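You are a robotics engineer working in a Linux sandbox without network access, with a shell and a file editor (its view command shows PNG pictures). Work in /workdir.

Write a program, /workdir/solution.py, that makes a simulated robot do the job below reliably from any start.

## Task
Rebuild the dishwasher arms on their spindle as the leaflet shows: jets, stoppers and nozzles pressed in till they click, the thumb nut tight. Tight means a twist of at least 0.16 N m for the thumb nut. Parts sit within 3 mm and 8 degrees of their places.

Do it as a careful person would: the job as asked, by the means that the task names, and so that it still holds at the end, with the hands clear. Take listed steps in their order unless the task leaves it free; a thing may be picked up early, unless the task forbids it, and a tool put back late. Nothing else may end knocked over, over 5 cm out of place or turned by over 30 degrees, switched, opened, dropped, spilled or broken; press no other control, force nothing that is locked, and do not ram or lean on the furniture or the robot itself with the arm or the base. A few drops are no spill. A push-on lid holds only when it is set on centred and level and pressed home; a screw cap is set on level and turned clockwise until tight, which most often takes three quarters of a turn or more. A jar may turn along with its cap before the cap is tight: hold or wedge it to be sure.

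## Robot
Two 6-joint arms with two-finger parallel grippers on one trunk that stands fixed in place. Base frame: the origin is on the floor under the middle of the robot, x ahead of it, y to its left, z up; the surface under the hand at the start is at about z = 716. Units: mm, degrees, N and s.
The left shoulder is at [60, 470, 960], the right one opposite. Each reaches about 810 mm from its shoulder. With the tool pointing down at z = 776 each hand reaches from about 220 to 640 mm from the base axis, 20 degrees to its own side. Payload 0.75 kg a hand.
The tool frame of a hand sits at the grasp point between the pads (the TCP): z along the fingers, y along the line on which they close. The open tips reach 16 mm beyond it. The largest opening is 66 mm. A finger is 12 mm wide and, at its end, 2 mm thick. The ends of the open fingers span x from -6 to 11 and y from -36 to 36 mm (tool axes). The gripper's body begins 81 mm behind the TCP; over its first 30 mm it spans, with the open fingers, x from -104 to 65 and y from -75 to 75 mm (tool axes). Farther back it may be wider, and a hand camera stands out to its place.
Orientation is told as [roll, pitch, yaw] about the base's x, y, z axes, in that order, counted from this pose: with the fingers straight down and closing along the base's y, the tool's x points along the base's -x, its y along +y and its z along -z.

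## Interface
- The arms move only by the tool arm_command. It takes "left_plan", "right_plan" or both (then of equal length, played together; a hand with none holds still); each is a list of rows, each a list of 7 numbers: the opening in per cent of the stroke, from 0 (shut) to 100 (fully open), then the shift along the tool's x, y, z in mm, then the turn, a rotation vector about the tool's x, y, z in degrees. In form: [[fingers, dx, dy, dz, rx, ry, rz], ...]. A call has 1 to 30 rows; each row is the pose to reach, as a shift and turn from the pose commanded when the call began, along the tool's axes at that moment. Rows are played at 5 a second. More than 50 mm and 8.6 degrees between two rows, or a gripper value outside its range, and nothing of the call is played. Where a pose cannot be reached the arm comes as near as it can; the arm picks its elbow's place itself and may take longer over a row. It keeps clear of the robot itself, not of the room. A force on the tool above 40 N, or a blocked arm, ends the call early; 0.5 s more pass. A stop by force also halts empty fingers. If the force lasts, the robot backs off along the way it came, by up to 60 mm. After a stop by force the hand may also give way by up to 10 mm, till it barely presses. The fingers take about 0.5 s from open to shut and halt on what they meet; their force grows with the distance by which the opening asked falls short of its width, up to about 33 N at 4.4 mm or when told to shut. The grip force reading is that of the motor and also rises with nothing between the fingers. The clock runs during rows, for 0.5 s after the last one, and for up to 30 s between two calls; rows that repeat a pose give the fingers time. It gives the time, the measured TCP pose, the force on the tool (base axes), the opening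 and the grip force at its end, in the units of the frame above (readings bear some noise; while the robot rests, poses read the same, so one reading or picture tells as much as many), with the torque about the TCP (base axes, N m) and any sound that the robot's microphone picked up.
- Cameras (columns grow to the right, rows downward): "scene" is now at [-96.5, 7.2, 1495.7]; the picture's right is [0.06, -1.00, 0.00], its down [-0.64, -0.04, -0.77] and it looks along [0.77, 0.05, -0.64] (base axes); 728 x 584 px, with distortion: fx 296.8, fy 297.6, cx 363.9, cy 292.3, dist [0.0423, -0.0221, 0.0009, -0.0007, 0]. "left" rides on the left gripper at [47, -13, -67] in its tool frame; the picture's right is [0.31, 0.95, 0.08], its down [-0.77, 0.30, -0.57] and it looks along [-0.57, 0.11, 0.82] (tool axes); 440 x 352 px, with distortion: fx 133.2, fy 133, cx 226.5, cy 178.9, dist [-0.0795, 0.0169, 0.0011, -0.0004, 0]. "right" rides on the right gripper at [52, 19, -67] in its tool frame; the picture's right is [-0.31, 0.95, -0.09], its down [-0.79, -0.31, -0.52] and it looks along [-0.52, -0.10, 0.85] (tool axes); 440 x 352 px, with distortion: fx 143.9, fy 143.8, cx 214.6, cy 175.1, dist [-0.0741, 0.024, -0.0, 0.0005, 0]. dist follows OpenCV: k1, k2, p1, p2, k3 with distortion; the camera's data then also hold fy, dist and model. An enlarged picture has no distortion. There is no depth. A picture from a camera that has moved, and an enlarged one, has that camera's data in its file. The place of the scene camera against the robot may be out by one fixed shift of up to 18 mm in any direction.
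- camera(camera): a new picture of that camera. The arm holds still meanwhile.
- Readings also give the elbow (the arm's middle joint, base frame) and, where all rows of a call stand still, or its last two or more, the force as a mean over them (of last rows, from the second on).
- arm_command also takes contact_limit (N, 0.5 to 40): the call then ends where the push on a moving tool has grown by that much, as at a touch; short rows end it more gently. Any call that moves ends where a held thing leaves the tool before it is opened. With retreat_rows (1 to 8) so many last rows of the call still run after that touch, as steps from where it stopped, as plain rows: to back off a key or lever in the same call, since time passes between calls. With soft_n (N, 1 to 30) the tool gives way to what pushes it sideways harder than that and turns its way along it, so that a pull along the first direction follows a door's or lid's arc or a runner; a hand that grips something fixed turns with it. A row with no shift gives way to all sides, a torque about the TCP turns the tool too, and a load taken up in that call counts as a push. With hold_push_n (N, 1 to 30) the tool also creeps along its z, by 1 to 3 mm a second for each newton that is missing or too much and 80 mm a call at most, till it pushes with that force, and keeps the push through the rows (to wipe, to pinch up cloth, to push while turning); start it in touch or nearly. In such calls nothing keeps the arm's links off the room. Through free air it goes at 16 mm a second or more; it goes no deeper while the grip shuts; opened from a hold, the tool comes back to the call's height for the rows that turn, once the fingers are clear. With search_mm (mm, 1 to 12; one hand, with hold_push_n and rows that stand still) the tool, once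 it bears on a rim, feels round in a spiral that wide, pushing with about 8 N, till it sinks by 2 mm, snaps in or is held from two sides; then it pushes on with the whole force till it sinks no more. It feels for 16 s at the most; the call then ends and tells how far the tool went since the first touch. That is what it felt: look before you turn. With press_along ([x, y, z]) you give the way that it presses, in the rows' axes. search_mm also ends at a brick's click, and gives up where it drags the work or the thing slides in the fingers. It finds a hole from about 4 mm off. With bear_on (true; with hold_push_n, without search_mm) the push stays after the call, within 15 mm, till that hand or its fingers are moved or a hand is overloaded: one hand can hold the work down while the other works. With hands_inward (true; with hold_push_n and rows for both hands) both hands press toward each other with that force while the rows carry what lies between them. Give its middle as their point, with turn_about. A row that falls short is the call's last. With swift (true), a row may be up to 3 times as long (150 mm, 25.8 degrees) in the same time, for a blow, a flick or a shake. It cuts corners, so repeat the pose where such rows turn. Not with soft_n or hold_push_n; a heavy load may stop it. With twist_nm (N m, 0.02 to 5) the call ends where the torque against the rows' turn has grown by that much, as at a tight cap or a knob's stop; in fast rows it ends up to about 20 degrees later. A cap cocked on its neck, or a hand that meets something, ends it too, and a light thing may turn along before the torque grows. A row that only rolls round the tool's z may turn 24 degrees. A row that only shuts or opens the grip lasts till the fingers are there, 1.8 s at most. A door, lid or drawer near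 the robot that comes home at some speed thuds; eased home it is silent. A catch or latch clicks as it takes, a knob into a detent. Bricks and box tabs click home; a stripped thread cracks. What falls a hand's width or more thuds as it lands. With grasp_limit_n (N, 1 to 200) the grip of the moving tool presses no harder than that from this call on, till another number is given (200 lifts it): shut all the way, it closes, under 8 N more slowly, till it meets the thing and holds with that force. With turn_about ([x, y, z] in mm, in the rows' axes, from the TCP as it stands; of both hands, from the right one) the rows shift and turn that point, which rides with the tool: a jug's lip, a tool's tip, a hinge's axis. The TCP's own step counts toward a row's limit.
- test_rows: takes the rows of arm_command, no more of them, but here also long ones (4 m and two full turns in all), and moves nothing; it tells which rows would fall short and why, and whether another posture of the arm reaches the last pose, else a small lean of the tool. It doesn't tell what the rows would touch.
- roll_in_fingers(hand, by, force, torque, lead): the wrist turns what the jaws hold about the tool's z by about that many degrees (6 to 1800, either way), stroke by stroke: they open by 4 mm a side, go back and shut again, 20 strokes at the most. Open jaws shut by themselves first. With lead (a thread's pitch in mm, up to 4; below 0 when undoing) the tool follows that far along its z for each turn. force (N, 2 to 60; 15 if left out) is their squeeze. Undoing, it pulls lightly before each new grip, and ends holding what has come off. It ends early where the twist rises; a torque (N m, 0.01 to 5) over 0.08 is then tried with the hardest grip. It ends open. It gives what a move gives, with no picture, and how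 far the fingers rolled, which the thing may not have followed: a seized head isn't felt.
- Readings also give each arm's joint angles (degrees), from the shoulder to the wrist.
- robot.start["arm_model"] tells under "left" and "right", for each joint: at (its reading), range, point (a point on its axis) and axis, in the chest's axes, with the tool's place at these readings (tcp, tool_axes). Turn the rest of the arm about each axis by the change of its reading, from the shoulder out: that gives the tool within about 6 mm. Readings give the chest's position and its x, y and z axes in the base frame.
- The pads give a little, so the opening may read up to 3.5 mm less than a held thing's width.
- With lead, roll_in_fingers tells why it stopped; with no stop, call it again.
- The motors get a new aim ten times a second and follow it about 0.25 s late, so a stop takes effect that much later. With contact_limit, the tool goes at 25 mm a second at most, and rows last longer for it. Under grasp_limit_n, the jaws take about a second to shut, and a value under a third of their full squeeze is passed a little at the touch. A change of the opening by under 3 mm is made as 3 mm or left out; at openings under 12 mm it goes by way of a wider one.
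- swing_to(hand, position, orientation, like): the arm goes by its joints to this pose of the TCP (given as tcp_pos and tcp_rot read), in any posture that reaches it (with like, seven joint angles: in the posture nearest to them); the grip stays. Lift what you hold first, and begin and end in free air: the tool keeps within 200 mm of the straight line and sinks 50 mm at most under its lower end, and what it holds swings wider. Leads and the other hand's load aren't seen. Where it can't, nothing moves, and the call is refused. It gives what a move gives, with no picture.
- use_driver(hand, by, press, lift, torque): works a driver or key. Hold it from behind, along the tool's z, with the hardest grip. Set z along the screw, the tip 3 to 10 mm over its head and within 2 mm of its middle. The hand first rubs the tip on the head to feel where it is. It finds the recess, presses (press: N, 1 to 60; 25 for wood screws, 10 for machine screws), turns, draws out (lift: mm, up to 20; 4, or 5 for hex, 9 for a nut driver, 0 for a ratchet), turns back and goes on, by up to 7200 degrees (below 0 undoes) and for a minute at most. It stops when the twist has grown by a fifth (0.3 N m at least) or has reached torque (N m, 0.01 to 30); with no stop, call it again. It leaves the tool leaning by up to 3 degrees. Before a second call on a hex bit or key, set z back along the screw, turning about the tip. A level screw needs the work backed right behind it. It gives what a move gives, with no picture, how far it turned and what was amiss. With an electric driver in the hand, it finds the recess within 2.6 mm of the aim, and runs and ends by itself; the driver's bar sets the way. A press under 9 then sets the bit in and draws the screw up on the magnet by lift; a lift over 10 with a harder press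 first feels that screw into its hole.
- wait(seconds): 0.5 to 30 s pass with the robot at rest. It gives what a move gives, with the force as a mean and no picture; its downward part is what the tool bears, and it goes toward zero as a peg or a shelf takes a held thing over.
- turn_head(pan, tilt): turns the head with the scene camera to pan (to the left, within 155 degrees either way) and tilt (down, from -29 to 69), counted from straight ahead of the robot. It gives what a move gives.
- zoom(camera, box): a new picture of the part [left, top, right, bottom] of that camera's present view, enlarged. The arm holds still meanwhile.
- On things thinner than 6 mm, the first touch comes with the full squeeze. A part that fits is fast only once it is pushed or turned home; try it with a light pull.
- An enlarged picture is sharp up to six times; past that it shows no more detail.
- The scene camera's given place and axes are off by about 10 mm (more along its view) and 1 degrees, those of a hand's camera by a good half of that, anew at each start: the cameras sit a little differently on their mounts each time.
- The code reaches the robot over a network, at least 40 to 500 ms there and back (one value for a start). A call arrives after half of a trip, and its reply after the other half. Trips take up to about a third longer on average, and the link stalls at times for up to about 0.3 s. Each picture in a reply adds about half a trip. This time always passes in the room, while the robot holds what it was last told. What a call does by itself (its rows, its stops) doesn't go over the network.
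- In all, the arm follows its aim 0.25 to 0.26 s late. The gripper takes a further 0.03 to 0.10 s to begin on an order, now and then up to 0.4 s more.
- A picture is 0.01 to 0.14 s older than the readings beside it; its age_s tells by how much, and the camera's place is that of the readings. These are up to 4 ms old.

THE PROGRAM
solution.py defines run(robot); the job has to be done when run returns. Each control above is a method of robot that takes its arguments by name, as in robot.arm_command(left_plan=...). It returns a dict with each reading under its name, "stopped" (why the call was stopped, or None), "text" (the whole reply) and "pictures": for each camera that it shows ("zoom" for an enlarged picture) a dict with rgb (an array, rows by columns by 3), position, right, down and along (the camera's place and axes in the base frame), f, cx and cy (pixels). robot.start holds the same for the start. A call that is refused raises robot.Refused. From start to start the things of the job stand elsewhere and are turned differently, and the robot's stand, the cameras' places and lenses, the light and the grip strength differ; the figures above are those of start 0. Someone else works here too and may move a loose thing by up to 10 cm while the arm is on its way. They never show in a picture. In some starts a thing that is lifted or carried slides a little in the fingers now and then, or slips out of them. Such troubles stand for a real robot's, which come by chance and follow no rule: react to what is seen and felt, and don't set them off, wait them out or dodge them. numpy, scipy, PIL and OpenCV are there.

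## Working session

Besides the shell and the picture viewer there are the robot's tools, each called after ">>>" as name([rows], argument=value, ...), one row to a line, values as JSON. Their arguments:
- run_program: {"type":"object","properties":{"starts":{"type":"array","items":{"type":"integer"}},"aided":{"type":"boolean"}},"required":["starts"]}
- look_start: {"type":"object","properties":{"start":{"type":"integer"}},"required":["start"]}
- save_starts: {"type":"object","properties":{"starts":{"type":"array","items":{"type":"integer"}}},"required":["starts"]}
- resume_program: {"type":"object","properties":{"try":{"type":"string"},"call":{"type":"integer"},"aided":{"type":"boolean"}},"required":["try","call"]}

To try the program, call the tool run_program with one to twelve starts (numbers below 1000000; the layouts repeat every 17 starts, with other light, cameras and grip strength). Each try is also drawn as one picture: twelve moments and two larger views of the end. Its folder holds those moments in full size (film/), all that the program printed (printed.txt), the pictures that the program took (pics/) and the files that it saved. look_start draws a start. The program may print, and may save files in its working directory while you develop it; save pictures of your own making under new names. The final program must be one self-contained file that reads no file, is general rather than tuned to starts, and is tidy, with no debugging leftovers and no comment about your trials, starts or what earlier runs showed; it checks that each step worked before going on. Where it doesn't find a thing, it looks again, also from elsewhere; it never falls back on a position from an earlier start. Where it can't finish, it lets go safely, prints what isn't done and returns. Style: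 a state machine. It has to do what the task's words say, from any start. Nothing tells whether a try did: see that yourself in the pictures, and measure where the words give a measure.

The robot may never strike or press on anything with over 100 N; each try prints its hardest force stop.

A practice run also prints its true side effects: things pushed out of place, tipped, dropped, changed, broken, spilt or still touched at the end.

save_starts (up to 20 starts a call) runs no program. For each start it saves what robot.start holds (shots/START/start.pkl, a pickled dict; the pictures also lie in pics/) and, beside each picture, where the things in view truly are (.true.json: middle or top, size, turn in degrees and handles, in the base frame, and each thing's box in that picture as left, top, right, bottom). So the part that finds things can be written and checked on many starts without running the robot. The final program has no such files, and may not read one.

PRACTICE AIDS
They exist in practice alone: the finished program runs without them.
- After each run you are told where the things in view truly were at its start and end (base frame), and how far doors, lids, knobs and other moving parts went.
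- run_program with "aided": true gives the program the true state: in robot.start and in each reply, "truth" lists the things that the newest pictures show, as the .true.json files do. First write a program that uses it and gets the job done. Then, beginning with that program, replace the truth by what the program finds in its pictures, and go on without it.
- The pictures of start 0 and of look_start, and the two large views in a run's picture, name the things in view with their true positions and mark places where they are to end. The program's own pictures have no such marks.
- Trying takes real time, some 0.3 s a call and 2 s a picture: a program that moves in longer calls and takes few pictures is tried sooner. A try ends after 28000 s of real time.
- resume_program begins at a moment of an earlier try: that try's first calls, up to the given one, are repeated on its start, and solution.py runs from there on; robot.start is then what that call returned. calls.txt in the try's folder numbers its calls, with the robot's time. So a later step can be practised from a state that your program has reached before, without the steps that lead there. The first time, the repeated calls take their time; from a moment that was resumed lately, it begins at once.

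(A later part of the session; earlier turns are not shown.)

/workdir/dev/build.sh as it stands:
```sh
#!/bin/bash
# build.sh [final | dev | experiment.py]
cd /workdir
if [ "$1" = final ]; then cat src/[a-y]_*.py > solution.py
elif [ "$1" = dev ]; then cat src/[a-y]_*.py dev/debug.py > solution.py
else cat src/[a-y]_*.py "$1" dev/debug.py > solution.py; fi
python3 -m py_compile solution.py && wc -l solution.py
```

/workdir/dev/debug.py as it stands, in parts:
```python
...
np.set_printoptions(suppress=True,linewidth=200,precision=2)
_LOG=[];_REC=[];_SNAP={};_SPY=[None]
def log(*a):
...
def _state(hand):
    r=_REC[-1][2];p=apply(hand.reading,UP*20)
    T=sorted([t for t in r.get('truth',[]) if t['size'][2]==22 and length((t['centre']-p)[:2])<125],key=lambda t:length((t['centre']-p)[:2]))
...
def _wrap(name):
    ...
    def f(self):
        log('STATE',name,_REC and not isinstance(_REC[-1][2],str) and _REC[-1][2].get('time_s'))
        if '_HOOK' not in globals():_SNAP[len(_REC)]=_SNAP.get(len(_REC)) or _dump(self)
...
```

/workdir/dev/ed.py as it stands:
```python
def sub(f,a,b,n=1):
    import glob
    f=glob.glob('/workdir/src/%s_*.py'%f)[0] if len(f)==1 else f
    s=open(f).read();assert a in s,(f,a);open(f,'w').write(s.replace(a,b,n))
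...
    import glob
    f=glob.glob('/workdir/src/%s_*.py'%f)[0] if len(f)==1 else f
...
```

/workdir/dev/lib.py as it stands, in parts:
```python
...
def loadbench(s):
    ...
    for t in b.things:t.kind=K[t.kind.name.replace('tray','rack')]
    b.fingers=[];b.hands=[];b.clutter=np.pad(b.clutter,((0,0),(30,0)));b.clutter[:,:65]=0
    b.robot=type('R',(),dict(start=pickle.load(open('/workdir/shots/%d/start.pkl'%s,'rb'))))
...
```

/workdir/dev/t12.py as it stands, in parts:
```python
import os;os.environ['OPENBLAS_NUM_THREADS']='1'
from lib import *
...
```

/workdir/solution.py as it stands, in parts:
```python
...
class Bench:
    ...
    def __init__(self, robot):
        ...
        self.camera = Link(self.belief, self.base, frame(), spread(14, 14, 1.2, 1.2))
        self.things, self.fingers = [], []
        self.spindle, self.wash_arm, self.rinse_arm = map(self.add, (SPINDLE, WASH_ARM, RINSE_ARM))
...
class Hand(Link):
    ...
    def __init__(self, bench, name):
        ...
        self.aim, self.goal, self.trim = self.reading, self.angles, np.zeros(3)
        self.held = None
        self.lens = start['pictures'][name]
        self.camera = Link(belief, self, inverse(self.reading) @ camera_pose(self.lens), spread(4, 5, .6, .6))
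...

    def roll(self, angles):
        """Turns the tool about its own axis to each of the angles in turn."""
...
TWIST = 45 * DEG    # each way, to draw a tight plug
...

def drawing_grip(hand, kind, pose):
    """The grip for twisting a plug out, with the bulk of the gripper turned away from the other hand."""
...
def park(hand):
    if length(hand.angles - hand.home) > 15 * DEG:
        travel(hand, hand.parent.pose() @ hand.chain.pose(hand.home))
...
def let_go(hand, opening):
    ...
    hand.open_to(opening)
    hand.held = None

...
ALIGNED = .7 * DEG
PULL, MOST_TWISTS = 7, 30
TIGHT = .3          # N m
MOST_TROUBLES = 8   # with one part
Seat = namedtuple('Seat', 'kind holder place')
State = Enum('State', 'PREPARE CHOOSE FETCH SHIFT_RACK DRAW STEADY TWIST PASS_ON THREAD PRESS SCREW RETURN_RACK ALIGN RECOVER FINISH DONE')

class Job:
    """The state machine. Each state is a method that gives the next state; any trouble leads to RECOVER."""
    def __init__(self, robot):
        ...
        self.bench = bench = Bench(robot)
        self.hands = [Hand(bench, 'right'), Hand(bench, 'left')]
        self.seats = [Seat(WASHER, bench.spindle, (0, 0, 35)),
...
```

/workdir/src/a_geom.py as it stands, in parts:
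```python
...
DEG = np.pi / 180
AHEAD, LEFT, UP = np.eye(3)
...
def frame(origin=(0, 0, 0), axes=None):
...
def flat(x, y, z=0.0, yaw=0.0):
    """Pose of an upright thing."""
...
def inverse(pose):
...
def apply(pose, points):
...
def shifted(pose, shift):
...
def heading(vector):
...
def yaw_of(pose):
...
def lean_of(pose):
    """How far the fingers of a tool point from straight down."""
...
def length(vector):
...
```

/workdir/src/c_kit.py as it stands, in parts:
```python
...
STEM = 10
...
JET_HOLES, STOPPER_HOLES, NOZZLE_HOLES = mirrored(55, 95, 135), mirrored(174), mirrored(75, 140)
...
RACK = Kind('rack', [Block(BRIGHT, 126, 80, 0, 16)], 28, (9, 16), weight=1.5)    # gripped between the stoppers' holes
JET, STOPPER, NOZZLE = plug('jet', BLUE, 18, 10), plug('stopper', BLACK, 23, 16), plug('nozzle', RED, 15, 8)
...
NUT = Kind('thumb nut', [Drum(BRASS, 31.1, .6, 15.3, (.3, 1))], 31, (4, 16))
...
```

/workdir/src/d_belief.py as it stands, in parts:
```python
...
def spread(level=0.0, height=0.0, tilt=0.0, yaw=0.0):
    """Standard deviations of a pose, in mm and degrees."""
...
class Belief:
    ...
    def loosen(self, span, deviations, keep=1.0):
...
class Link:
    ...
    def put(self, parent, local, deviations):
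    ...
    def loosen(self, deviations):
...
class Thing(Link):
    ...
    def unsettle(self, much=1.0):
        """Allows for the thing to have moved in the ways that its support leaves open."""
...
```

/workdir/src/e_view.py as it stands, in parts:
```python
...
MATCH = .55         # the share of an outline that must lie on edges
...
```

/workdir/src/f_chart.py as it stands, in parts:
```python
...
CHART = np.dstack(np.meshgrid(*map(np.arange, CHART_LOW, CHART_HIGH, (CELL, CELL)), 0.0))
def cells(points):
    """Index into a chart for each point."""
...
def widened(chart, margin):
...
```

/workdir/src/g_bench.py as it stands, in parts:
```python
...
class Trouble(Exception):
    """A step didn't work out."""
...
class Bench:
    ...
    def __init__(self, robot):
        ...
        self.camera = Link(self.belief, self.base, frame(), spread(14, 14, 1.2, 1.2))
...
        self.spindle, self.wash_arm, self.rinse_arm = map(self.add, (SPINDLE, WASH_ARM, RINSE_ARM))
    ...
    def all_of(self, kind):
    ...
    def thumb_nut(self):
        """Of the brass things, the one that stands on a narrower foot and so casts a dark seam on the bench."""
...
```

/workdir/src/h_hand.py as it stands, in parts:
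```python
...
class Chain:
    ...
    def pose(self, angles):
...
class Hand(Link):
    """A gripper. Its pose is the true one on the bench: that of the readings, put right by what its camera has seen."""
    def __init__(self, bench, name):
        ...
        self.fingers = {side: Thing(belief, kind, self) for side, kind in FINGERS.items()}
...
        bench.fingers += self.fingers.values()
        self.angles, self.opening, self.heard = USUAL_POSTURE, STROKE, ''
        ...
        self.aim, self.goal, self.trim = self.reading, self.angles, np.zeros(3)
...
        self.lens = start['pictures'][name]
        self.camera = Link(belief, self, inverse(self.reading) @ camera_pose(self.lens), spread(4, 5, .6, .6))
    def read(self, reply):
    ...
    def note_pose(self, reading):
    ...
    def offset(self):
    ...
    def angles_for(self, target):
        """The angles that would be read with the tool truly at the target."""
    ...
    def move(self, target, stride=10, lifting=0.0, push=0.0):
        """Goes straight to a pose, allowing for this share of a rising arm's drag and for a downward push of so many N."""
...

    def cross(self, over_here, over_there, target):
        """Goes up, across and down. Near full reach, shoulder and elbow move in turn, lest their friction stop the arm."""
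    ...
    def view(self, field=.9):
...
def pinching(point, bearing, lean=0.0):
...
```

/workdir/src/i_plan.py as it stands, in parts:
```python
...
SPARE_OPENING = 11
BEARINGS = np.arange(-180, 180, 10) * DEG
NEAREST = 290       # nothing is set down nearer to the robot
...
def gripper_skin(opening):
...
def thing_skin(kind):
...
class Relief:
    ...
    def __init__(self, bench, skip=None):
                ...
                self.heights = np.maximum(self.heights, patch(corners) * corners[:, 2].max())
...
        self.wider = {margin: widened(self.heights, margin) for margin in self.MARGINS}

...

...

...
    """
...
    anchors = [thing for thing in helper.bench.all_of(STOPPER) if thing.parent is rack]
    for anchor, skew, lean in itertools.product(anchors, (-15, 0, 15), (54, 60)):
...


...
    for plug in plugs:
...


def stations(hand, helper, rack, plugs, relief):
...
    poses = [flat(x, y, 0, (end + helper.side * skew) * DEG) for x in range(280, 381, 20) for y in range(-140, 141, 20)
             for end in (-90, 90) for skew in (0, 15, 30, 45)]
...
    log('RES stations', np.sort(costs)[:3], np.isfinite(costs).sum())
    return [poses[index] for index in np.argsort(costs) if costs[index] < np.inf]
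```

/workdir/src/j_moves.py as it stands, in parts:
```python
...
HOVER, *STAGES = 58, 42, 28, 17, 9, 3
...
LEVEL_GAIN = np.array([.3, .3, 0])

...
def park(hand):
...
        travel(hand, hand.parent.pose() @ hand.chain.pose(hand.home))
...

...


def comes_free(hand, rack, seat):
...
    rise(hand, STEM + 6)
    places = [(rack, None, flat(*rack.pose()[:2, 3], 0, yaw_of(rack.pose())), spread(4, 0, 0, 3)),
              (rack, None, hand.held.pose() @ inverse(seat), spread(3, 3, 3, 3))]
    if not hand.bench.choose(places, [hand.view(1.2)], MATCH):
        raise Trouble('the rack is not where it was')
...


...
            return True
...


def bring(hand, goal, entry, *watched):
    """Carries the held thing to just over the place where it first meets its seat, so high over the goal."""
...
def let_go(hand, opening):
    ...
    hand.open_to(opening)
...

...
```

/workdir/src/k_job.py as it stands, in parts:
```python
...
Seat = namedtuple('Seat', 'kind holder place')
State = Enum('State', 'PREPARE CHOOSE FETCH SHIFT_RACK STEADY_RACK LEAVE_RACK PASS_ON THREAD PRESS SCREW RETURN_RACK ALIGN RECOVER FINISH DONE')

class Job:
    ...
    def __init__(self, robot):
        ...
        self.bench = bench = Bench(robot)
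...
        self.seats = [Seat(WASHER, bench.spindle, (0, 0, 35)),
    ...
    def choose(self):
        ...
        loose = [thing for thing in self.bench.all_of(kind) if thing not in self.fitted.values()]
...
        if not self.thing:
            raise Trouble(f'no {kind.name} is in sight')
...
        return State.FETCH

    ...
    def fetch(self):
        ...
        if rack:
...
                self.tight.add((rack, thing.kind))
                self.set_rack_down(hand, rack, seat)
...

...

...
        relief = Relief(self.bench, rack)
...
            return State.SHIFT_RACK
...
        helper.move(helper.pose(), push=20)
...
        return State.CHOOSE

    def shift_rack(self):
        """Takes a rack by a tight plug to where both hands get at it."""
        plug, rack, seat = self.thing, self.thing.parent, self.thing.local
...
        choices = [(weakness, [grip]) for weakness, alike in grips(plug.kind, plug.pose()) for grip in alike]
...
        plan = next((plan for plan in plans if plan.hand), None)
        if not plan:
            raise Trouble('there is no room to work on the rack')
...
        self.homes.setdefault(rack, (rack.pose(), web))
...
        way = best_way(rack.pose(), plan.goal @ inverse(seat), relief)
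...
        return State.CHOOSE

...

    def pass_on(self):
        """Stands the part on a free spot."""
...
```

```bash
cd /workdir; cat > /tmp/e.py <<'EOF'
import sys;sys.path.insert(0,'dev')
from ed import sub
def cut(f,a,b,new):
    s=open(f).read();i=s.index(a);j=s.index(b,i) if b else len(s);open(f,'w').write(s[:i]+new+s[j:])
I,J,K='src/i_plan.py','src/j_moves.py','src/k_job.py'
cut(I,'TWIST =','BEARINGS','')
cut('src/h_hand.py','    def roll(','    def cross(','')
sub('h',"self.held = None\n        self.lens","self.held = self.anchor = None\n        self.lens")
sub('h',"bench.fingers += self.fingers.values()","bench.hands.append(self)\n        bench.fingers += self.fingers.values()")
sub('g',"self.things, self.fingers = [], []","self.things, self.hands, self.fingers = [], [], []")
sub('i',"        self.wider =","""        for hand in bench.hands:
            if hand.anchor:
                points, tops = apply(hand.pose(), gripper_skin(hand.width)), np.zeros(CHART.shape[:2])
                np.maximum.at(tops, cells(points), points[:, 2])
                self.heights = np.maximum(self.heights, widened(tops, 8))
        self.wider =""")
cut(I,'def drawing_grip(',None,'''def steadying(helper, rack, pose, relief):
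    """The cost of the best grip that keeps a rack down, the stopper that it is on, and the tool's pose on that.

    The helper comes in flat, with its wrist bent upward, to leave room for the other gripper.
    """
    points, options = gripper_skin(STOPPER.width + SPARE_OPENING), [(np.inf, None, None)]
    anchors = [thing for thing in helper.bench.all_of(STOPPER) if thing.parent is rack]
    for anchor, skew, lean in itertools.product(anchors, (-15, 0, 15), (54, 60)):
        place = pose @ anchor.offset()
        grip = pinching(apply(place, UP * 19.5), heading(-anchor.local[0, 3] * pose[:3, 0]) + skew * DEG, lean * DEG)
        cost = strain(helper, grip, points, relief, bends=(-90, -22)) + abs(skew) / 15 + (60 - lean) / 2
        options.append((cost, anchor, inverse(place) @ grip))
    return min(options, key=lambda option: option[0])


def station_cost(hand, helper, rack, pose, plugs, relief):
    """How awkward it is for one hand to draw the plugs from a rack at this pose while the other steadies it."""
    cost, points = relief.crowding(pose, thing_skin(RACK) + UP), gripper_skin(JET.width + SPARE_OPENING)
    for plug in plugs:
        cost += strain(hand, axial_grip(plug.kind, pose @ plug.local, hand.side * 40 * DEG), points, relief)
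    return cost if cost == np.inf else cost + steadying(helper, rack, pose, relief)[0]


def stations(hand, helper, rack, plugs, relief):
    """Poses of a rack at which its plugs can be drawn, the best first."""
    poses = [flat(x, y, 0, (end + helper.side * skew) * DEG) for x in range(280, 381, 20) for y in range(-140, 141, 20)
             for end in (-90, 90) for skew in (0, 15, 30, 45)]
    costs = [station_cost(hand, helper, rack, pose, plugs, relief) for pose in poses]
    log('RES stations', np.sort(costs)[:3], np.isfinite(costs).sum())
    return [poses[index] for index in np.argsort(costs) if costs[index] < np.inf]


''')
cut(J,'def comes_free(','def bring(','''def clearance(plug, rack, seat):
    """How far a plug is out of its seat in a rack."""
    return apply(inverse(rack.pose() @ seat), plug.pose()[:3, 3])[2]


def comes_free(hand, rack, seat):
    """Lifts the held plug from its seat. Tells whether the rack has stayed on the bench."""
    rise(hand, STEM + 6)
    places = [(rack, None, flat(*rack.pose()[:2, 3], 0, yaw_of(rack.pose())), spread(4, 0, 0, 3)),
              (rack, None, hand.held.pose() @ inverse(seat), spread(3, 3, 3, 3))]
    if not hand.bench.choose(places, [hand.view(1.2)], MATCH):
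        raise Trouble('the rack is not where it was')
    log('   clearance', apply(inverse(rack.pose() @ seat), hand.held.pose()[:3, 3]), rack.pose()[2])
    return clearance(hand.held, rack, seat) > STEM - 2


def creeps_free(hand, rack, seat):
    """Pulls steadily at the held plug, no harder than the steadied rack stays down for. Tells whether it came out."""
    plug, start, pull = hand.held, hand.pose(), PULL / 2
    for _ in range(MOST_PULLS):
        if (rack.pose() @ seat)[2, 3] < seat[2, 3] + 2:
            hand.move(shifted(start, UP * clearance(plug, rack, seat)), lifting=1, push=-pull)
            pull = min(pull + 3, PULL)
        hand.read(hand.robot.wait(seconds=5))
        plug.unsettle()
        rack.loosen(spread(1.5, 1, 1, 2))
        sight(hand, plug, rack)
        log('   pull', round(clearance(plug, rack, seat), 1), round((rack.pose() @ seat)[2, 3] - seat[2, 3], 1), round(hand.pose()[2, 3] - start[2, 3], 1), hand.force.round(), _state(hand))
        if clearance(plug, rack, seat) > STEM + 1:
            log('RES drawn after', _)
            return True
    return False


''')
sub('j',"LEVEL_GAIN =","PULL, MOST_PULLS = 17, 60    # N; of five seconds each\nLEVEL_GAIN =")
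sub('j',"    if length(hand.angles - hand.home) > 15 * DEG:","    if not hand.anchor and length(hand.angles - hand.home) > 15 * DEG:")
sub('j',"    hand.held = None","    hand.held = hand.anchor = None")
sub('k',"PULL, MOST_TWISTS = 7, 30\n","")
sub('k',"SHIFT_RACK DRAW STEADY TWIST PASS_ON","SHIFT_RACK STEADY_RACK LEAVE_RACK PASS_ON")
sub('k',"self.hands = [Hand(bench, 'right'), Hand(bench, 'left')]","self.hands = self.puller, self.helper = Hand(bench, 'right'), Hand(bench, 'left')")
cut(K,"        self.thing = self.bench.thumb_nut()","        return State.FETCH",'''        stuck = [thing for thing in loose if (thing.parent, kind) in self.tight]
        self.thing = self.bench.thumb_nut() if kind is NUT else min(stuck or loose, key=lambda thing: thing.pose()[1, 3], default=None)
        if not self.thing:
            raise Trouble(f'no {kind.name} is in sight')
        if bool(stuck) != bool(self.helper.anchor):
            return State.STEADY_RACK if stuck else State.LEAVE_RACK
        self.plan_carry([hand for hand in self.hands if not hand.anchor], self.thing.pose(), list(grips(kind, self.thing.pose())))
''')
cut(K,"            rise(hand, STEM + 6)","                self.tight.add","            if not (creeps_free if self.helper.anchor else comes_free)(hand, rack, seat):\n")
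cut(K,"    def shift_rack(","    def pass_on(",'''    def plugs_in(self, rack, kind):
        return [thing for thing in self.bench.all_of(kind) if thing.parent is rack]

    def steady_rack(self):
        """Has one hand keep a rack down by a stopper, so that the other can draw the tight plugs."""
        rack, helper = self.thing.parent, self.helper
        relief = Relief(self.bench, rack)
        if station_cost(self.puller, helper, rack, rack.pose(), self.plugs_in(rack, self.thing.kind), relief) == np.inf:
            return State.SHIFT_RACK
        _, anchor, hold = steadying(helper, rack, rack.pose(), relief)
        park(self.puller)
        grasp(helper, anchor, hold)
        helper.anchor = anchor
        helper.move(helper.pose(), push=20)
        rack.unsettle(2)
        sight(helper, rack)
        return State.CHOOSE

    def shift_rack(self):
        """Takes a rack by a tight plug to where both hands get at it."""
        plug, rack, seat = self.thing, self.thing.parent, self.thing.local
        relief, around = Relief(self.bench, rack), Relief(self.bench, plug)
        choices = [(weakness, [grip]) for weakness, alike in grips(plug.kind, plug.pose()) for grip in alike]
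        plans = (best_plan(self.hands, plug.kind, plug.pose(), choices, [station @ seat], around)
                 for station in stations(self.puller, self.helper, rack, self.plugs_in(rack, plug.kind), relief))
        plan = next((plan for plan in plans if plan.hand), None)
        if not plan:
            raise Trouble('there is no room to work on the rack')
        web = np.mean([stopper.local[:3, 3] for stopper in self.plugs_in(rack, STOPPER)], 0) * AHEAD
        self.homes.setdefault(rack, (rack.pose(), web))
        park(self.other(plan.hand))
        pick(plan.hand, plug, plan.hold)
        way = best_way(rack.pose(), plan.goal @ inverse(seat), relief)
        rise(plan.hand, 4)
        slide(plan.hand, way, seat @ inverse(plug.offset()), 5)
        self.set_rack_down(plan.hand, rack, seat)
        return State.CHOOSE

    def leave_rack(self):
        park(self.puller)
        let_go(self.helper, STOPPER.width + SPARE_OPENING)
        rise(self.helper, 25)
        park(self.helper)
        return State.CHOOSE

''')
EOF
python3 /tmp/e.py; cat >> dev/ed.py <<'EOF'
def cut(f,a,b,new):
    import glob
    f=glob.glob('/workdir/src/%s_*.py'%f)[0] if len(f)==1 else f
    s=open(f).read();i=s.index(a);j=s.index(b,i) if b else len(s);open(f,'w').write(s[:i]+new+s[j:])
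EOF
sed -i 's/b.fingers=\[\];/b.fingers=[];b.hands=[];/' dev/lib.py
cat > dev/t11.py <<'EOF'
import os;os.environ['OPENBLAS_NUM_THREADS']='1'
from lib import *
import lib
lib.log=lambda *a:None
for s in eval(sys.argv[1]):
    b,L,R=loadbench(s);rack=b.all_of(STOPPER)[0].parent;t0=time.time()
    b.wash_arm.put(b.spindle,frame(UP*41),spread());b.small[0].put(b.spindle,frame(UP*35),spread())
    jet=min((t for t in b.all_of(JET) if t.parent is rack),key=lambda t:t.pose()[1,3]);rel=Relief(b,rack)
    J=[t for t in b.all_of(JET) if t.parent is rack];c0=station_cost(R,L,rack,rack.pose(),J,rel);st=stations(R,L,rack,J,rel)
    if not st:print(s,'none');continue
    p=best_plan([R,L],JET,jet.pose(),[(w,[g]) for w,al in grips(JET,jet.pose()) for g in al],[st[0]@jet.local],Relief(b,jet))
    w=best_way(rack.pose(),st[0],rel);wc=way_cost(w,rel);c1=station_cost(R,L,rack,st[0],J,rel)
    rack.put(None,st[0],spread());c,a,hold=steadying(L,rack,st[0],rel);L.anchor=a;L.width=21;L.note_pose(L.chain.pose(L.angles_for(a.pose()@hold)))
    out=[];seats=sorted(JET_HOLES,key=lambda x:apply(b.wash_arm.pose(),(x,0,0))[1])
    for j,x in zip(sorted(J,key=lambda t:t.pose()[1,3]),seats):
        q=best_plan([R],JET,j.pose(),list(grips(JET,j.pose())),spun(JET,b.wash_arm.pose()@frame((x,0,10))),Relief(b,j))
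        out.append((round(float(q.cost),1),)+((int(lean_of(j.pose()@q.hold)/DEG+.5),int(R.angles_for(j.pose()@q.hold)[5]/DEG)) if q.hand else ()));j.put(b.wash_arm,frame((x,0,10)),spread())
    print(s,'%.0f %.0f'%(c0,c1),p.hand.name[0],st[0][:2,3],int(yaw_of(st[0])/DEG),'plan %.1f'%p.cost,'way',len(w),'%.1f'%wc,out,'%.0fs'%(time.time()-t0))
EOF
cd dev; python3 t11.py "range(0,9)" > /tmp/a.txt & python3 t11.py "range(9,17)" > /tmp/b.txt; wait; cat /tmp/a.txt /tmp/b.txt
```

```text
0 inf 15 l [ 380. -120.] -59 plan 15.7 way 3 2.8 [(0.0, 0, 1), (0.3, 0, 10), (1.6, 10, -30)] 2s
1 inf 14 r [ 340. -140.] -59 plan 0.5 way 2 2.6 [(0.0, 0, 0), (0.1, 0, -12)] 1s
2 inf 12 r [ 360. -100.] -59 plan 0.2 way 3 3.5 [(0.8, 5, 4)] 1s
3 inf 17 r [ 300. -100.] -75 plan 0.3 way 3 2.6 [(0.0, 0, 1), (1.0, 5, 18), (1.3, 10, -10)] 1s
4 inf 12 r [ 380. -140.] 105 plan 0.8 way 3 3.7 [(1.9, 15, -6)] 1s
5 inf 14 r [ 340. -140.] 119 plan 6.5 way 3 3.1 [(0.0, 0, 5), (0.2, 0, 13)] 2s
6 inf 14 r [ 340. -120.] -59 plan 0.3 way 3 3.8 [(0.0, 0, -3), (2.1, 10, 50)] 1s
7 inf 14 r [ 340. -140.] -59 plan 8.6 way 2 1.9 [(0.0, 0, -4), (1.6, 10, -27)] 2s
8 inf 16 r [ 340. -140.] -59 plan 11.5 way 2 2.6 [(0.0, 0, -2), (0.2, 0, 15), (2.3, 15, -30)] 2s
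9 inf 15 r [ 280. -140.] -75 plan 0.1 way 3 3.2 [(0.1, 5, 1), (1.4, 10, -5)] 1s
10 inf 14 r [ 340. -120.] -59 plan 0.7 way 3 9.6 [(0.1, 0, 15), (2.1, 5, 64)] 1s
11 inf 19 r [ 320. -100.] -59 plan 5.0 way 2 2.3 [(0.1, 0, 18), (0.2, 0, 16), (0.9, 5, 4), (2.1, 5, 65)] 2s
12 inf 14 r [ 320. -140.] -59 plan 0.6 way 3 3.8 [(0.0, 0, 3), (1.6, 10, -29)] 1s
13 inf 16 r [ 360. -120.] 119 plan 1.7 way 2 2.8 [(0.1, 0, 14), (0.3, 5, 11), (1.0, 5, 0)] 2s
14 inf 15 r [ 340. -120.] 119 plan 0.8 way 3 3.8 [(0.8, 5, 4), (2.1, 10, 52)] 1s
15 inf 18 r [ 360. -140.] -59 plan 1.5 way 3 4.0 [(0.1, 0, 15), (0.2, 5, 12), (1.0, 5, 1), (2.7, 15, -33)] 2s
16 inf 16 r [ 340. -120.] -59 plan 0.6 way 2 2.5 [(0.1, 0, 15), (1.0, 5, 3), (2.3, 15, -30)] 2s
```

```bash
cd /workdir; cat > dev/variant.py <<'EOF'
import pickle,sys
# variant.py "{start:'kinds to skip'}"
V=eval(sys.argv[1]);T={tuple(pickle.load(open('/workdir/shots/%d/start.pkl'%s,'rb'))['left_tcp_pos']):v for s,v in V.items()}
print('''
_init=Job.__init__
def _init2(self,robot):
    _init(self,robot)
    for p,v in %r.items():
        if length(np.array(p)-robot.start['left_tcp_pos'])<.6:
            self.seats=[s for s in self.seats if s.kind.name not in v.split(',')];log('RES variant',v)
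Job.__init__=_init2
'''%T)
EOF
python3 - <<'EOF'
import sys;sys.path.insert(0,'dev')
from ed import *
sub('dev/debug.py',"log('STATE',name,_REC and not isinstance(_REC[-1][2],str) and _REC[-1][2].get('time_s'))","log('STATE',name,next((r['time_s'] for _,_,r in _REC[::-1] if not isinstance(r,str) and 'time_s' in r),0),'real',int(_time.time()-_T0))")
sub('dev/debug.py',"_LOG=[];","_T0=_time.time();_LOG=[];")
sub('dev/debug.py',"r=_REC[-1][2];p=","r=_REC[-1][2];p=")
EOF
python3 dev/variant.py "{1:'jet',5:'jet',0:'jet,stopper,nozzle',3:'jet,stopper,nozzle'}" > dev/xv.py; cat dev/xv.py | head -5; dev/build.sh dev/xv.py
```

```text
_init=Job.__init__
def _init2(self,robot):
    _init(self,robot)
    for p,v in {(330.4, 128.7, 1055.0): 'jet', (289.7, -7.1, 980.5): 'jet', (287.9, 33.1, 1044.0): 'jet,stopper,nozzle', (316.6, 158.7, 1044.0): 'jet,stopper,nozzle'}.items():
1804 solution.py
```

>>> run_program(starts=[16,8,1,5,0,3], aided=true)

```text
start 16: the program ran to its end; ended at 168 s after 147 calls; force stops 0; side effects: arm wash is still touched; picture: runs/040_start16/film.png
truly, at the start (base frame, mm): thrust washer middle [630.0, 163.0, 729.0], turned -107.0 degrees; wash arm middle [556.0, -108.0, 739.0], turned -87.0 degrees; spacer bush middle [522.0, 267.0, 734.0], turned -75.0 degrees; rinse arm middle [607.0, -57.0, 736.0], turned -89.0 degrees; wash jet middle [360.0, 196.0, 743.0], turned 104.0 degrees; wash jet middle [390.0, -333.0, 743.0], turned 129.0 degrees; wash jet middle [364.0, -390.0, 743.0], turned 3.0 degrees; wash jet middle [343.0, 156.0, 743.0], turned -109.0 degrees; wash jet middle [443.0, 162.0, 743.0], turned 9.0 degrees; wash jet middle [406.0, -374.0, 743.0], turned 95.0 degrees; clean-out stopper middle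 [432.0, -317.0, 743.0], turned -134.0 degrees; clean-out stopper middle [448.0, -358.0, 743.0], turned -44.0 degrees; rinse nozzle middle [348.0, -349.0, 743.0], turned 106.0 degrees; rinse nozzle middle [402.0, 179.0, 743.0], turned -152.0 degrees; rinse nozzle middle [385.0, 138.0, 743.0], turned -132.0 degrees; rinse nozzle middle [426.0, 121.0, 743.0], turned -32.0 degrees
truly, at the end (base frame, mm): thrust washer middle [476.0, -102.0, 764.0], turned -160.0 degrees; wash arm middle [476.0, -101.0, 843.0], turned -84.0 degrees; spacer bush middle [522.0, 267.0, 734.0], turned -75.0 degrees; rinse arm middle [607.0, -57.0, 736.0], turned -89.0 degrees; wash jet middle [360.0, 196.0, 743.0], turned 104.0 degrees; wash jet middle [390.0, -333.0, 743.0], turned 129.0 degrees; wash jet middle [364.0, -390.0, 743.0], turned 3.0 degrees; wash jet middle [343.0, 156.0, 743.0], turned -109.0 degrees; wash jet middle [443.0, 162.0, 743.0], turned 9.0 degrees; wash jet middle [406.0, -374.0, 743.0], turned 95.0 degrees; clean-out stopper middle [432.0, -317.0, 743.0], turned -134.0 degrees; clean-out stopper middle [448.0, -358.0, 743.0], turned -44.0 degrees; rinse nozzle middle [348.0, -349.0, 743.0], turned 106.0 degrees; rinse nozzle middle [402.0, 179.0, 743.0], turned -152.0 degrees; rinse nozzle middle [385.0, 138.0, 743.0], turned -132.0 degrees; rinse nozzle middle [426.0, 121.0, 743.0], turned -32.0 degrees

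start 8: the program ran to its end; ended at 845 s after 650 calls; force stops 0; side effects: arm nozzle rack is still touched; arm jet1 is still touched; arm plug2 is still touched; picture: runs/040_start8/film.png
truly, at the start (base frame, mm): thrust washer middle [505.0, 86.0, 729.0], turned -58.0 degrees; wash arm middle [560.0, -131.0, 739.0], turned -89.0 degrees; spacer bush middle [599.0, -393.0, 734.0], turned -67.0 degrees; rinse arm middle [618.0, -163.0, 736.0], turned -95.0 degrees; wash jet middle [364.0, 161.0, 743.0], turned -26.0 degrees; wash jet middle [440.0, -420.0, 743.0], turned 57.0 degrees; wash jet middle [301.0, 159.0, 743.0], turned 62.0 degrees; wash jet middle [481.0, -403.0, 743.0], turned -135.0 degrees; wash jet middle [506.0, -345.0, 743.0], turned 57.0 degrees; wash jet middle [333.0, 129.0, 743.0], turned 118.0 degrees; clean-out stopper middle [364.0, 224.0, 743.0], turned -102.0 degrees; clean-out stopper middle [396.0, 193.0, 743.0], turned -50.0 degrees; rinse nozzle middle [464.0, -362.0, 743.0], turned 23.0 degrees; rinse nozzle middle [333.0, 192.0, 743.0], turned -117.0 degrees; rinse nozzle middle [523.0, -386.0, 743.0], turned 172.0 degrees; rinse nozzle middle [423.0, -380.0, 743.0], turned 35.0 degrees
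truly, at the end (base frame, mm): thrust washer middle [475.0, -126.0, 764.0], turned -82.0 degrees; wash arm middle [474.0, -127.0, 780.0], turned -88.0 degrees; spacer bush middle [599.0, -393.0, 734.0], turned -67.0 degrees; rinse arm middle [618.0, -163.0, 736.0], turned -95.0 degrees; wash jet middle [381.0, -96.0, 769.0], turned 46.0 degrees; wash jet middle [480.0, -262.0, 788.0], turned 74.0 degrees; wash jet middle [472.0, -72.0, 788.0], turned 156.0 degrees; wash jet middle [478.0, -222.0, 788.0], turned -86.0 degrees; wash jet middle [477.0, -182.0, 788.0], turned 145.0 degrees; wash jet middle [471.0, -32.0, 788.0], turned -141.0 degrees; clean-out stopper middle [314.0, -87.0, 743.0], turned -26.0 degrees; clean-out stopper middle [351.0, -65.0, 743.0], turned 15.0 degrees; rinse nozzle middle [455.0, -363.0, 743.0], turned 21.0 degrees; rinse nozzle middle [337.0, -126.0, 743.0], turned -41.0 degrees; rinse nozzle middle [513.0, -388.0, 743.0], turned 170.0 degrees; rinse nozzle middle [413.0, -379.0, 743.0], turned 33.0 degrees

start 1: the program ran to its end; ended at 419 s after 358 calls; force stops 0; side effects: none; picture: runs/040_start1/film.png
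truly, at the start (base frame, mm): thrust washer middle [511.0, 231.0, 723.0], turned -70.0 degrees; wash arm middle [538.0, -88.0, 733.0], turned -73.0 degrees; spacer bush middle [569.0, 195.0, 728.0], turned -101.0 degrees; rinse arm middle [612.0, -88.0, 730.0], turned -84.0 degrees; wash jet middle [317.0, 130.0, 737.0], turned -48.0 degrees; wash jet middle [336.0, -385.0, 737.0], turned 130.0 degrees; wash jet middle [346.0, 164.0, 737.0], turned -126.0 degrees; wash jet middle [352.0, -426.0, 737.0], turned -171.0 degrees; wash jet middle [375.0, 198.0, 737.0], turned 43.0 degrees; wash jet middle [409.0, 170.0, 737.0], turned -74.0 degrees; clean-out stopper middle [419.0, -352.0, 737.0], turned -22.0 degrees; clean-out stopper middle [435.0, -392.0, 737.0], turned 76.0 degrees; rinse nozzle middle [351.0, 101.0, 737.0], turned 58.0 degrees; rinse nozzle middle [380.0, 136.0, 737.0], turned 24.0 degrees; rinse nozzle middle [377.0, -368.0, 737.0], turned -78.0 degrees; rinse nozzle middle [394.0, -409.0, 737.0], turned -51.0 degrees
truly, at the end (base frame, mm): thrust washer middle [468.0, -95.0, 758.0], turned -93.0 degrees; wash arm middle [468.0, -95.0, 774.0], turned -88.0 degrees; spacer bush middle [276.0, -1.0, 728.0], turned -151.0 degrees; rinse arm middle [612.0, -88.0, 730.0], turned -84.0 degrees; wash jet middle [317.0, 130.0, 737.0], turned -48.0 degrees; wash jet middle [328.0, -387.0, 737.0], turned 127.0 degrees; wash jet middle [346.0, 164.0, 737.0], turned -126.0 degrees; wash jet middle [345.0, -427.0, 737.0], turned -173.0 degrees; wash jet middle [375.0, 198.0, 737.0], turned 43.0 degrees; wash jet middle [409.0, 170.0, 737.0], turned -74.0 degrees; clean-out stopper middle [462.0, 79.0, 782.0], turned 25.0 degrees; clean-out stopper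 middle [474.0, -269.0, 782.0], turned 137.0 degrees; rinse nozzle middle [351.0, 101.0, 737.0], turned 58.0 degrees; rinse nozzle middle [380.0, 136.0, 737.0], turned 24.0 degrees; rinse nozzle middle [370.0, -370.0, 737.0], turned -78.0 degrees; rinse nozzle middle [387.0, -410.0, 737.0], turned -50.0 degrees

start 5: the program ran to its end; ended at 285 s after 231 calls; force stops 0; side effects: arm plug2 is still touched; picture: runs/040_start5/film.png
truly, at the start (base frame, mm): thrust washer middle [601.0, 76.0, 725.0], turned -73.0 degrees; wash arm middle [614.0, -158.0, 735.0], turned -86.0 degrees; spacer bush middle [580.0, -470.0, 730.0], turned -95.0 degrees; rinse arm middle [550.0, -150.0, 732.0], turned -83.0 degrees; wash jet middle [294.0, -455.0, 739.0], turned 38.0 degrees; wash jet middle [382.0, -438.0, 739.0], turned -3.0 degrees; wash jet middle [338.0, -447.0, 739.0], turned -111.0 degrees; wash jet middle [391.0, -481.0, 739.0], turned 2.0 degrees; wash jet middle [348.0, 38.0, 740.0], turned 108.0 degrees; wash jet middle [370.0, 76.0, 739.0], turned 134.0 degrees; clean-out stopper middle [448.0, 30.0, 739.0], turned -2.0 degrees; clean-out stopper middle [425.0, -7.0, 739.0], turned 12.0 degrees; rinse nozzle middle [346.0, -490.0, 739.0], turned 42.0 degrees; rinse nozzle middle [386.0, 16.0, 739.0], turned 109.0 degrees; rinse nozzle middle [409.0, 53.0, 739.0], turned -161.0 degrees; rinse nozzle middle [302.0, -499.0, 739.0], turned -103.0 degrees
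truly, at the end (base frame, mm): thrust washer middle [466.0, -155.0, 760.0], turned -161.0 degrees; wash arm middle [466.0, -156.0, 777.0], turned -96.0 degrees; spacer bush middle [580.0, -470.0, 730.0], turned -95.0 degrees; rinse arm middle [550.0, -150.0, 732.0], turned -83.0 degrees; wash jet middle [294.0, -455.0, 739.0], turned 38.0 degrees; wash jet middle [382.0, -438.0, 739.0], turned -3.0 degrees; wash jet middle [338.0, -447.0, 739.0], turned -111.0 degrees; wash jet middle [391.0, -481.0, 739.0], turned 2.0 degrees; wash jet middle [347.0, 38.0, 740.0], turned 103.0 degrees; wash jet middle [370.0, 76.0, 739.0], turned 133.0 degrees; clean-out stopper middle [446.0, 28.0, 739.0], turned -3.0 degrees; clean-out stopper middle [447.0, -327.0, 785.0], turned 7.0 degrees; rinse nozzle middle [346.0, -490.0, 739.0], turned 42.0 degrees; rinse nozzle middle [385.0, 14.0, 739.0], turned 107.0 degrees; rinse nozzle middle [408.0, 52.0, 739.0], turned -162.0 degrees; rinse nozzle middle [302.0, -499.0, 739.0], turned -103.0 degrees

start 0: the program ran to its end; ended at 219 s after 180 calls; force stops 0; side effects: the hand isn't clear of arm washer; picture: runs/040_start0/film.png
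truly, at the start (base frame, mm): thrust washer middle [644.0, 125.0, 719.0], turned -57.0 degrees; wash arm middle [578.0, -95.0, 729.0], turned -99.0 degrees; spacer bush middle [511.0, 129.0, 724.0], turned -75.0 degrees; rinse arm middle [655.0, -119.0, 726.0], turned -96.0 degrees; wash jet middle [449.0, -437.0, 733.0], turned -52.0 degrees; wash jet middle [468.0, -397.0, 733.0], turned 75.0 degrees; wash jet middle [409.0, -418.0, 733.0], turned 62.0 degrees; wash jet middle [432.0, 196.0, 733.0], turned -122.0 degrees; wash jet middle [459.0, 139.0, 733.0], turned -38.0 degrees; wash jet middle [474.0, 181.0, 733.0], turned -157.0 degrees; clean-out stopper middle [375.0, 170.0, 733.0], turned 126.0 degrees; clean-out stopper middle [389.0, 211.0, 733.0], turned -65.0 degrees; rinse nozzle middle [368.0, -398.0, 733.0], turned 20.0 degrees; rinse nozzle middle [387.0, -359.0, 733.0], turned -50.0 degrees; rinse nozzle middle [417.0, 155.0, 733.0], turned -90.0 degrees; rinse nozzle middle [427.0, -378.0, 733.0], turned -61.0 degrees
truly, at the end (base frame, mm): thrust washer middle [497.0, -120.0, 754.0], turned -155.0 degrees; wash arm middle [573.0, -94.0, 729.0], turned -99.0 degrees; spacer bush middle [511.0, 129.0, 724.0], turned -75.0 degrees; rinse arm middle [655.0, -119.0, 726.0], turned -96.0 degrees; wash jet middle [449.0, -437.0, 733.0], turned -52.0 degrees; wash jet middle [468.0, -397.0, 733.0], turned 75.0 degrees; wash jet middle [409.0, -418.0, 733.0], turned 62.0 degrees; wash jet middle [432.0, 196.0, 733.0], turned -122.0 degrees; wash jet middle [459.0, 139.0, 733.0], turned -38.0 degrees; wash jet middle [474.0, 181.0, 733.0], turned -157.0 degrees; clean-out stopper middle [375.0, 170.0, 733.0], turned 126.0 degrees; clean-out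 stopper middle [389.0, 211.0, 733.0], turned -65.0 degrees; rinse nozzle middle [368.0, -398.0, 733.0], turned 20.0 degrees; rinse nozzle middle [387.0, -359.0, 733.0], turned -50.0 degrees; rinse nozzle middle [417.0, 155.0, 733.0], turned -90.0 degrees; rinse nozzle middle [427.0, -378.0, 733.0], turned -61.0 degrees

start 3: the program ran to its end; ended at 211 s after 146 calls; force stops 0; side effects: arm wash is still touched; picture: runs/040_start3/film.png
truly, at the start (base frame, mm): thrust washer middle [454.0, 146.0, 721.0], turned -95.0 degrees; wash arm middle [485.0, -97.0, 731.0], turned -98.0 degrees; spacer bush middle [498.0, 132.0, 726.0], turned -100.0 degrees; rinse arm middle [564.0, -71.0, 728.0], turned -87.0 degrees; wash jet middle [391.0, -395.0, 736.0], turned 18.0 degrees; wash jet middle [329.0, -387.0, 735.0], turned -37.0 degrees; wash jet middle [365.0, -360.0, 735.0], turned 51.0 degrees; wash jet middle [253.0, 200.0, 735.0], turned -162.0 degrees; wash jet middle [343.0, 201.0, 735.0], turned -170.0 degrees; wash jet middle [344.0, 157.0, 735.0], turned 165.0 degrees; clean-out stopper middle [401.0, -333.0, 735.0], turned -142.0 degrees; clean-out stopper middle [427.0, -369.0, 735.0], turned -79.0 degrees; rinse nozzle middle [299.0, 156.0, 735.0], turned -39.0 degrees; rinse nozzle middle [298.0, 200.0, 735.0], turned -145.0 degrees; rinse nozzle middle [355.0, -422.0, 735.0], turned -76.0 degrees; rinse nozzle middle [254.0, 156.0, 735.0], turned 106.0 degrees
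truly, at the end (base frame, mm): thrust washer middle [407.0, -98.0, 756.0], turned -143.0 degrees; wash arm middle [407.0, -94.0, 836.0], turned 92.0 degrees; spacer bush middle [498.0, 132.0, 726.0], turned -100.0 degrees; rinse arm middle [564.0, -71.0, 728.0], turned -87.0 degrees; wash jet middle [391.0, -395.0, 736.0], turned 18.0 degrees; wash jet middle [329.0, -387.0, 735.0], turned -37.0 degrees; wash jet middle [365.0, -360.0, 735.0], turned 51.0 degrees; wash jet middle [253.0, 200.0, 735.0], turned -162.0 degrees; wash jet middle [343.0, 201.0, 735.0], turned -170.0 degrees; wash jet middle [344.0, 157.0, 735.0], turned 165.0 degrees; clean-out stopper middle [401.0, -333.0, 735.0], turned -142.0 degrees; clean-out stopper middle [427.0, -369.0, 735.0], turned -79.0 degrees; rinse nozzle middle [299.0, 156.0, 735.0], turned -39.0 degrees; rinse nozzle middle [298.0, 200.0, 735.0], turned -145.0 degrees; rinse nozzle middle [355.0, -422.0, 735.0], turned -76.0 degrees; rinse nozzle middle [254.0, 156.0, 735.0], turned 106.0 degrees
```

```bash
cd /workdir; W=150 dev/sm 040 'RES\|TROUBLE\|Error\|RELAY\|REFUSED'; for d in runs/040*; do grep STATE $d/log.txt | tail -1; done
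```

```text
040_start0
[0] variant jet,stopper,nozzle
[26] RELAY 13.4 0.5 left 30 [290 -22.]
[128] TROUBLE the wash arm is not where it was
[155] TROUBLE the wash arm is not where it was
[180] TROUBLE the fingers did not get round the wash arm
040_start1
[0] variant jet
[27] RELAY 0.2 0.6 left 0 [290 -10.]
[199] pressed 20 [-4.5 -0.6 -9.1] snap
[203] RELAY 0.4 1.3 right 0 [290 -10.]
[280] pressed 25 [-5.7 -0.3 -10 ] snap
[284] RELAY 1.4 1.9 left 10 [290 -8.]
[334] TROUBLE the spacer bush is not where it was
[346] TROUBLE the spacer bush is not where it was
[358] TROUBLE the spacer bush is not where it was
040_start16
[27] RELAY 5.4 0.3 left 25 [290 10.]
[147] TROUBLE the wash arm is stuck on the spindle
040_start3
[0] variant jet,stopper,nozzle
[27] RELAY 0 0 left 0 [290 18.]
[146] TROUBLE the wash arm is stuck on the spindle
040_start5
[0] variant jet
[27] RELAY 9.9 0 left 30 [290 -10.]
[127] TROUBLE the fingers did not get round the wash arm
[231] TROUBLE the stopper does not click
040_start8
[27] RELAY 1.9 0.4 left 15 [290 -18.]
[172] TROUBLE the jet is not where it was
[222] pressed 25 [-2.5 -0.4 -6 ] snap
[241] TROUBLE the jet is not where it was
[290] pressed 20 [-1.5 -1.8 -3.2] snap
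[309] TROUBLE the jet is not where it was
[360] pressed 30 [1.8 -0.6 -1 ] snap
[364] RELAY 0 1.8 left 0 [290 -20.]
[392] stations [16.5 16.7 16.8] 136
[501] drawn after 14
[522] pressed 20 [-0.4 -1 -0.2] snap
[577] drawn after 14
[600] pressed 10 [-1.8 0.4 -3.1] snap
[650] TROUBLE the jet is not where it was
[166] STATE fetch 200.3 real 215
[355] STATE fetch 409.9 real 454
[147] STATE recover 168.0 real 180
[146] STATE recover 211.3 real 226
[231] STATE recover 284.5 real 302
[650] STATE recover 844.5 real 1185
```

```bash
cd /workdir; dev/lg 040_start16 138 147 see; echo; dev/lg 040_start3 136 146 see; echo; dev/lg 040_start5 120 127;  dev/lg 040_start5 216 231 see
```

```text
[138] r 1 [0 4 2 6] -> [481.1 -104.2 871.1] F [15 8 0] w 46.2 
[139] stage 9 [1.4 1.1 -1.9]
[140] r 1 [0 4 2 5] -> [481.0 -104.3 871.1] F [14 6 4] w 46.2 
[141] stage 3 [2.9 1.3 4.1]
[141] held [11.33 0.36 26.6] [-0.5 -0.01 -0.87]
[142] r 1 [0 1 2 0] -> [476.7 -104.9 867.1] F [9 4 -4] w 46.2 
[142] sink 68 [-1.3 0. 67.3] -7.0
[143] r 1 [0 2 0 3] -> [476.1 -105.0 866.1] F [8 4 0] w 46.2 
[143] sink 65 [-1.8 -0.1 66.3] 3.4
[144] r 1 [0 1 0 3] -> [476.7 -104.2 866.2] F [5 3 0] w 46.2 
[144] sink 62 [-1.1 0.8 66.4] 3.7
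[145] r 1 [0 2 0 2] -> [477.2 -103.8 866.1] F [4 2 2] w 46.2 
[145] sink 59 [-0.5 1.4 66.3] 5.1
[146] r 1 [0 2 0 2] -> [477.6 -103.5 864.1] F [1 1 3] w 46.2 
[146] sink 56 [-0. 1.7 64.3] 6.4
[147] r 1 [0 2 0 3] -> [477.8 -103.0 863.0] F [-1 0 4] w 46.2 
[147] sink 53 [0.2 2.3 63.2] 7.2
[147] TROUBLE the wash arm is stuck on the spindle
[147] STATE recover 168.0 real 180

[136] r 1 [0 -3 3 7] -> [410.7 -95.4 848.4] F [17 19 0] w 46.2 
[137] stage 9 [2.8 -1. -1.1]
[138] r 1 [0 -3 3 5] -> [410.5 -95.5 848.5] F [17 17 3] w 46.2 
[139] stage 3 [4.4 -1. 5.1]
[139] held [-0.42 1.21 20.12] [0.25 -0.08 -0.96]
[140] r 1 [0 -1 2 -1] -> [404.4 -91.9 847.2] F [9 11 2] w 46.2 
[140] sink 69 [-1.4 2.5 70.5] -1.7
[141] r 1 [0 0 0 3] -> [403.4 -92.1 845.6] F [8 11 1] w 46.2 
[141] sink 66 [-2.4 2.4 68.9] -2.5
[142] r 1 [0 0 0 3] -> [403.5 -92.6 843.2] F [6 10 1] w 46.2 
[142] sink 63 [-2.3 1.9 66.5] -2.7
[143] r 1 [0 0 0 3] -> [403.9 -92.5 843.1] F [5 4 2] w 46.2 
[143] sink 60 [-1.8 2. 66.4] 1.6
[144] r 1 [0 0 0 3] -> [404.7 -92.3 841.2] F [4 6 1] w 46.2 
[144] sink 57 [-1. 2.3 64.4] 0.8
[145] r 1 [0 0 0 4] -> [405.2 -92.4 840.3] F [6 9 7] w 46.2 
[145] sink 53 [-0.4 2.3 63.5] 6.4
[146] r 1 [0 0 0 4] -> [405.4 -92.4 840.3] F [7 12 12] w 46.2 
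[146] sink 49 [-0.2 2.3 63.5] 11.2
[146] TROUBLE the wash arm is stuck on the spindle
[146] STATE recover 211.3 real 226

[120] see spin:71 wash:93 rins:95 cam [-0.1 0.5 0.3 0. -0. 0.]
[120] stage 28 [0.2 -0.5 -2.8]
[121] r 2 [89 -7 -4 8] -> [615.1 -167.4 771.3] F [7 2 4] w 58.9 
[122] see spin:70 wash:92 rins:94 cam [-0.2 0.2 -0.2 -0.1 -0. 0.]
[122] stage 17 [1. -0.8 1.9]
[123] r 1 [89 -5 -3 7] -> [612.3 -166.5 762.5] F [7 1 4] w 58.9 
[124] see spin:66 wash:87 rins:98 cam [-0.2 0.3 0.2 -0.1 -0. 0.]
[124] stage 9 [0. -0.2 0.8]
[125] r 1 [89 -4 -1 5] -> [609.9 -166.5 754.0] F [-12 -4 5] w 58.9 
[126] see spin:58 wash:84 rins:100 cam [-0.1 0.1 0. -0.1 -0. 0.]
[126] stage 3 [-1.6 -0.7 -2.4]
[127] r 1 [89 -4 0 6] -> [606.7 -167.2 744.6] F [-19 -7 6] w 58.9 
[127] final [-4.1 -1.3 -3.]
[127] TROUBLE the fingers did not get round the wash arm
[127] STATE recover 171.5 real 169
[216] r 1 [0 2 1 6] -> [453.4 -329.3 816.0] F [4 0 6] w 21.1 
[217] stage 3 [-0.2 -0.1 0.]
[217] held [6.04 -0.3 29.17] [-0.2 0.02 -0.98]
[218] r 1 [0 1 0 3] -> [452.1 -328.5 813.3] F [4 2 6] w 21.1 
[218] sink 10 [-0.8 0.6 10.4] -0.1
[219] r 1 [0 0 0 3] -> [452.2 -328.6 810.4] F [2 1 6] w 21.1 
[219] sink 7 [-0.7 0.5 7.5] -0.2
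[220] r 1 [0 0 0 3] -> [452.8 -328.5 807.1] F [2 1 7] w 21.1 
[220] sink 4 [-0.1 0.5 4.2] 0.8
[221] r 1 [0 1 0 3] -> [453.7 -328.2 805.4] F [5 1 8] w 21.1 
[221] sink 1 [1. 0.8 2.5] 0.9
[222] r 1 [0 1 0 3] -> [455.2 -328.3 804.7] F [2 0 11] w 21.1 
[222] sink -2 [2.7 0.7 1.8] 4.2
[223] r 1 [0 1 0 3] -> [456.2 -328.6 804.5] F [5 2 12] w 21.1 
[223] sink -5 [3.9 0.4 1.6] 5.8
[224] r 1 [0 2 0 3] -> [457.2 -328.8 804.0] F [7 0 17] w 21.1 
[224] sink -8 [5.1 0.2 1.1] 10.1
[225] r 1 [0 4 0 -5] -> [455.2 -328.4 804.1] F [12 2 8] w 21.1 
[225] push 5 [3. 0.6 1.1] [12.3 2.5 8.2]
[226] r 1 [0 4 0 3] -> [452.5 -328.2 803.8] F [13 4 14] w 21.1 
[226] push 10 [0.1 1. 0.8] [12.6 4. 13.5]
[227] r 1 [0 4 0 3] -> [450.9 -328.4 803.2] F [12 4 18] w 21.1 
[227] push 15 [-1.6 0.9 0.2] [11.6 4.4 18.]
[228] r 1 [0 3 0 3] -> [450.1 -328.4 803.1] F [7 3 19] w 21.1 
[228] push 20 [-2.4 0.9 0.1] [6.6 3.3 18.7]
[229] r 1 [0 3 0 3] -> [449.5 -328.4 803.2] F [1 2 22] w 21.1 
[229] push 25 [-3.1 1. 0.2] [0.8 1.9 22.]
[230] r 1 [0 3 0 3] -> [448.8 -328.5 803.0] F [0 2 25] w 21.1 
[230] push 30 [-4. 0.9 -0.] [-0.2 2.5 25.4]
[231] r 1 [0 3 -1 3] -> [448.1 -328.2 802.5] F [6 5 32] w 21.1 
[231] push 35 [-4.7 1.2 -0.5] [5.5 4.8 32.5]
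[231] TROUBLE the stopper does not click
[231] STATE recover 284.5 real 302
```

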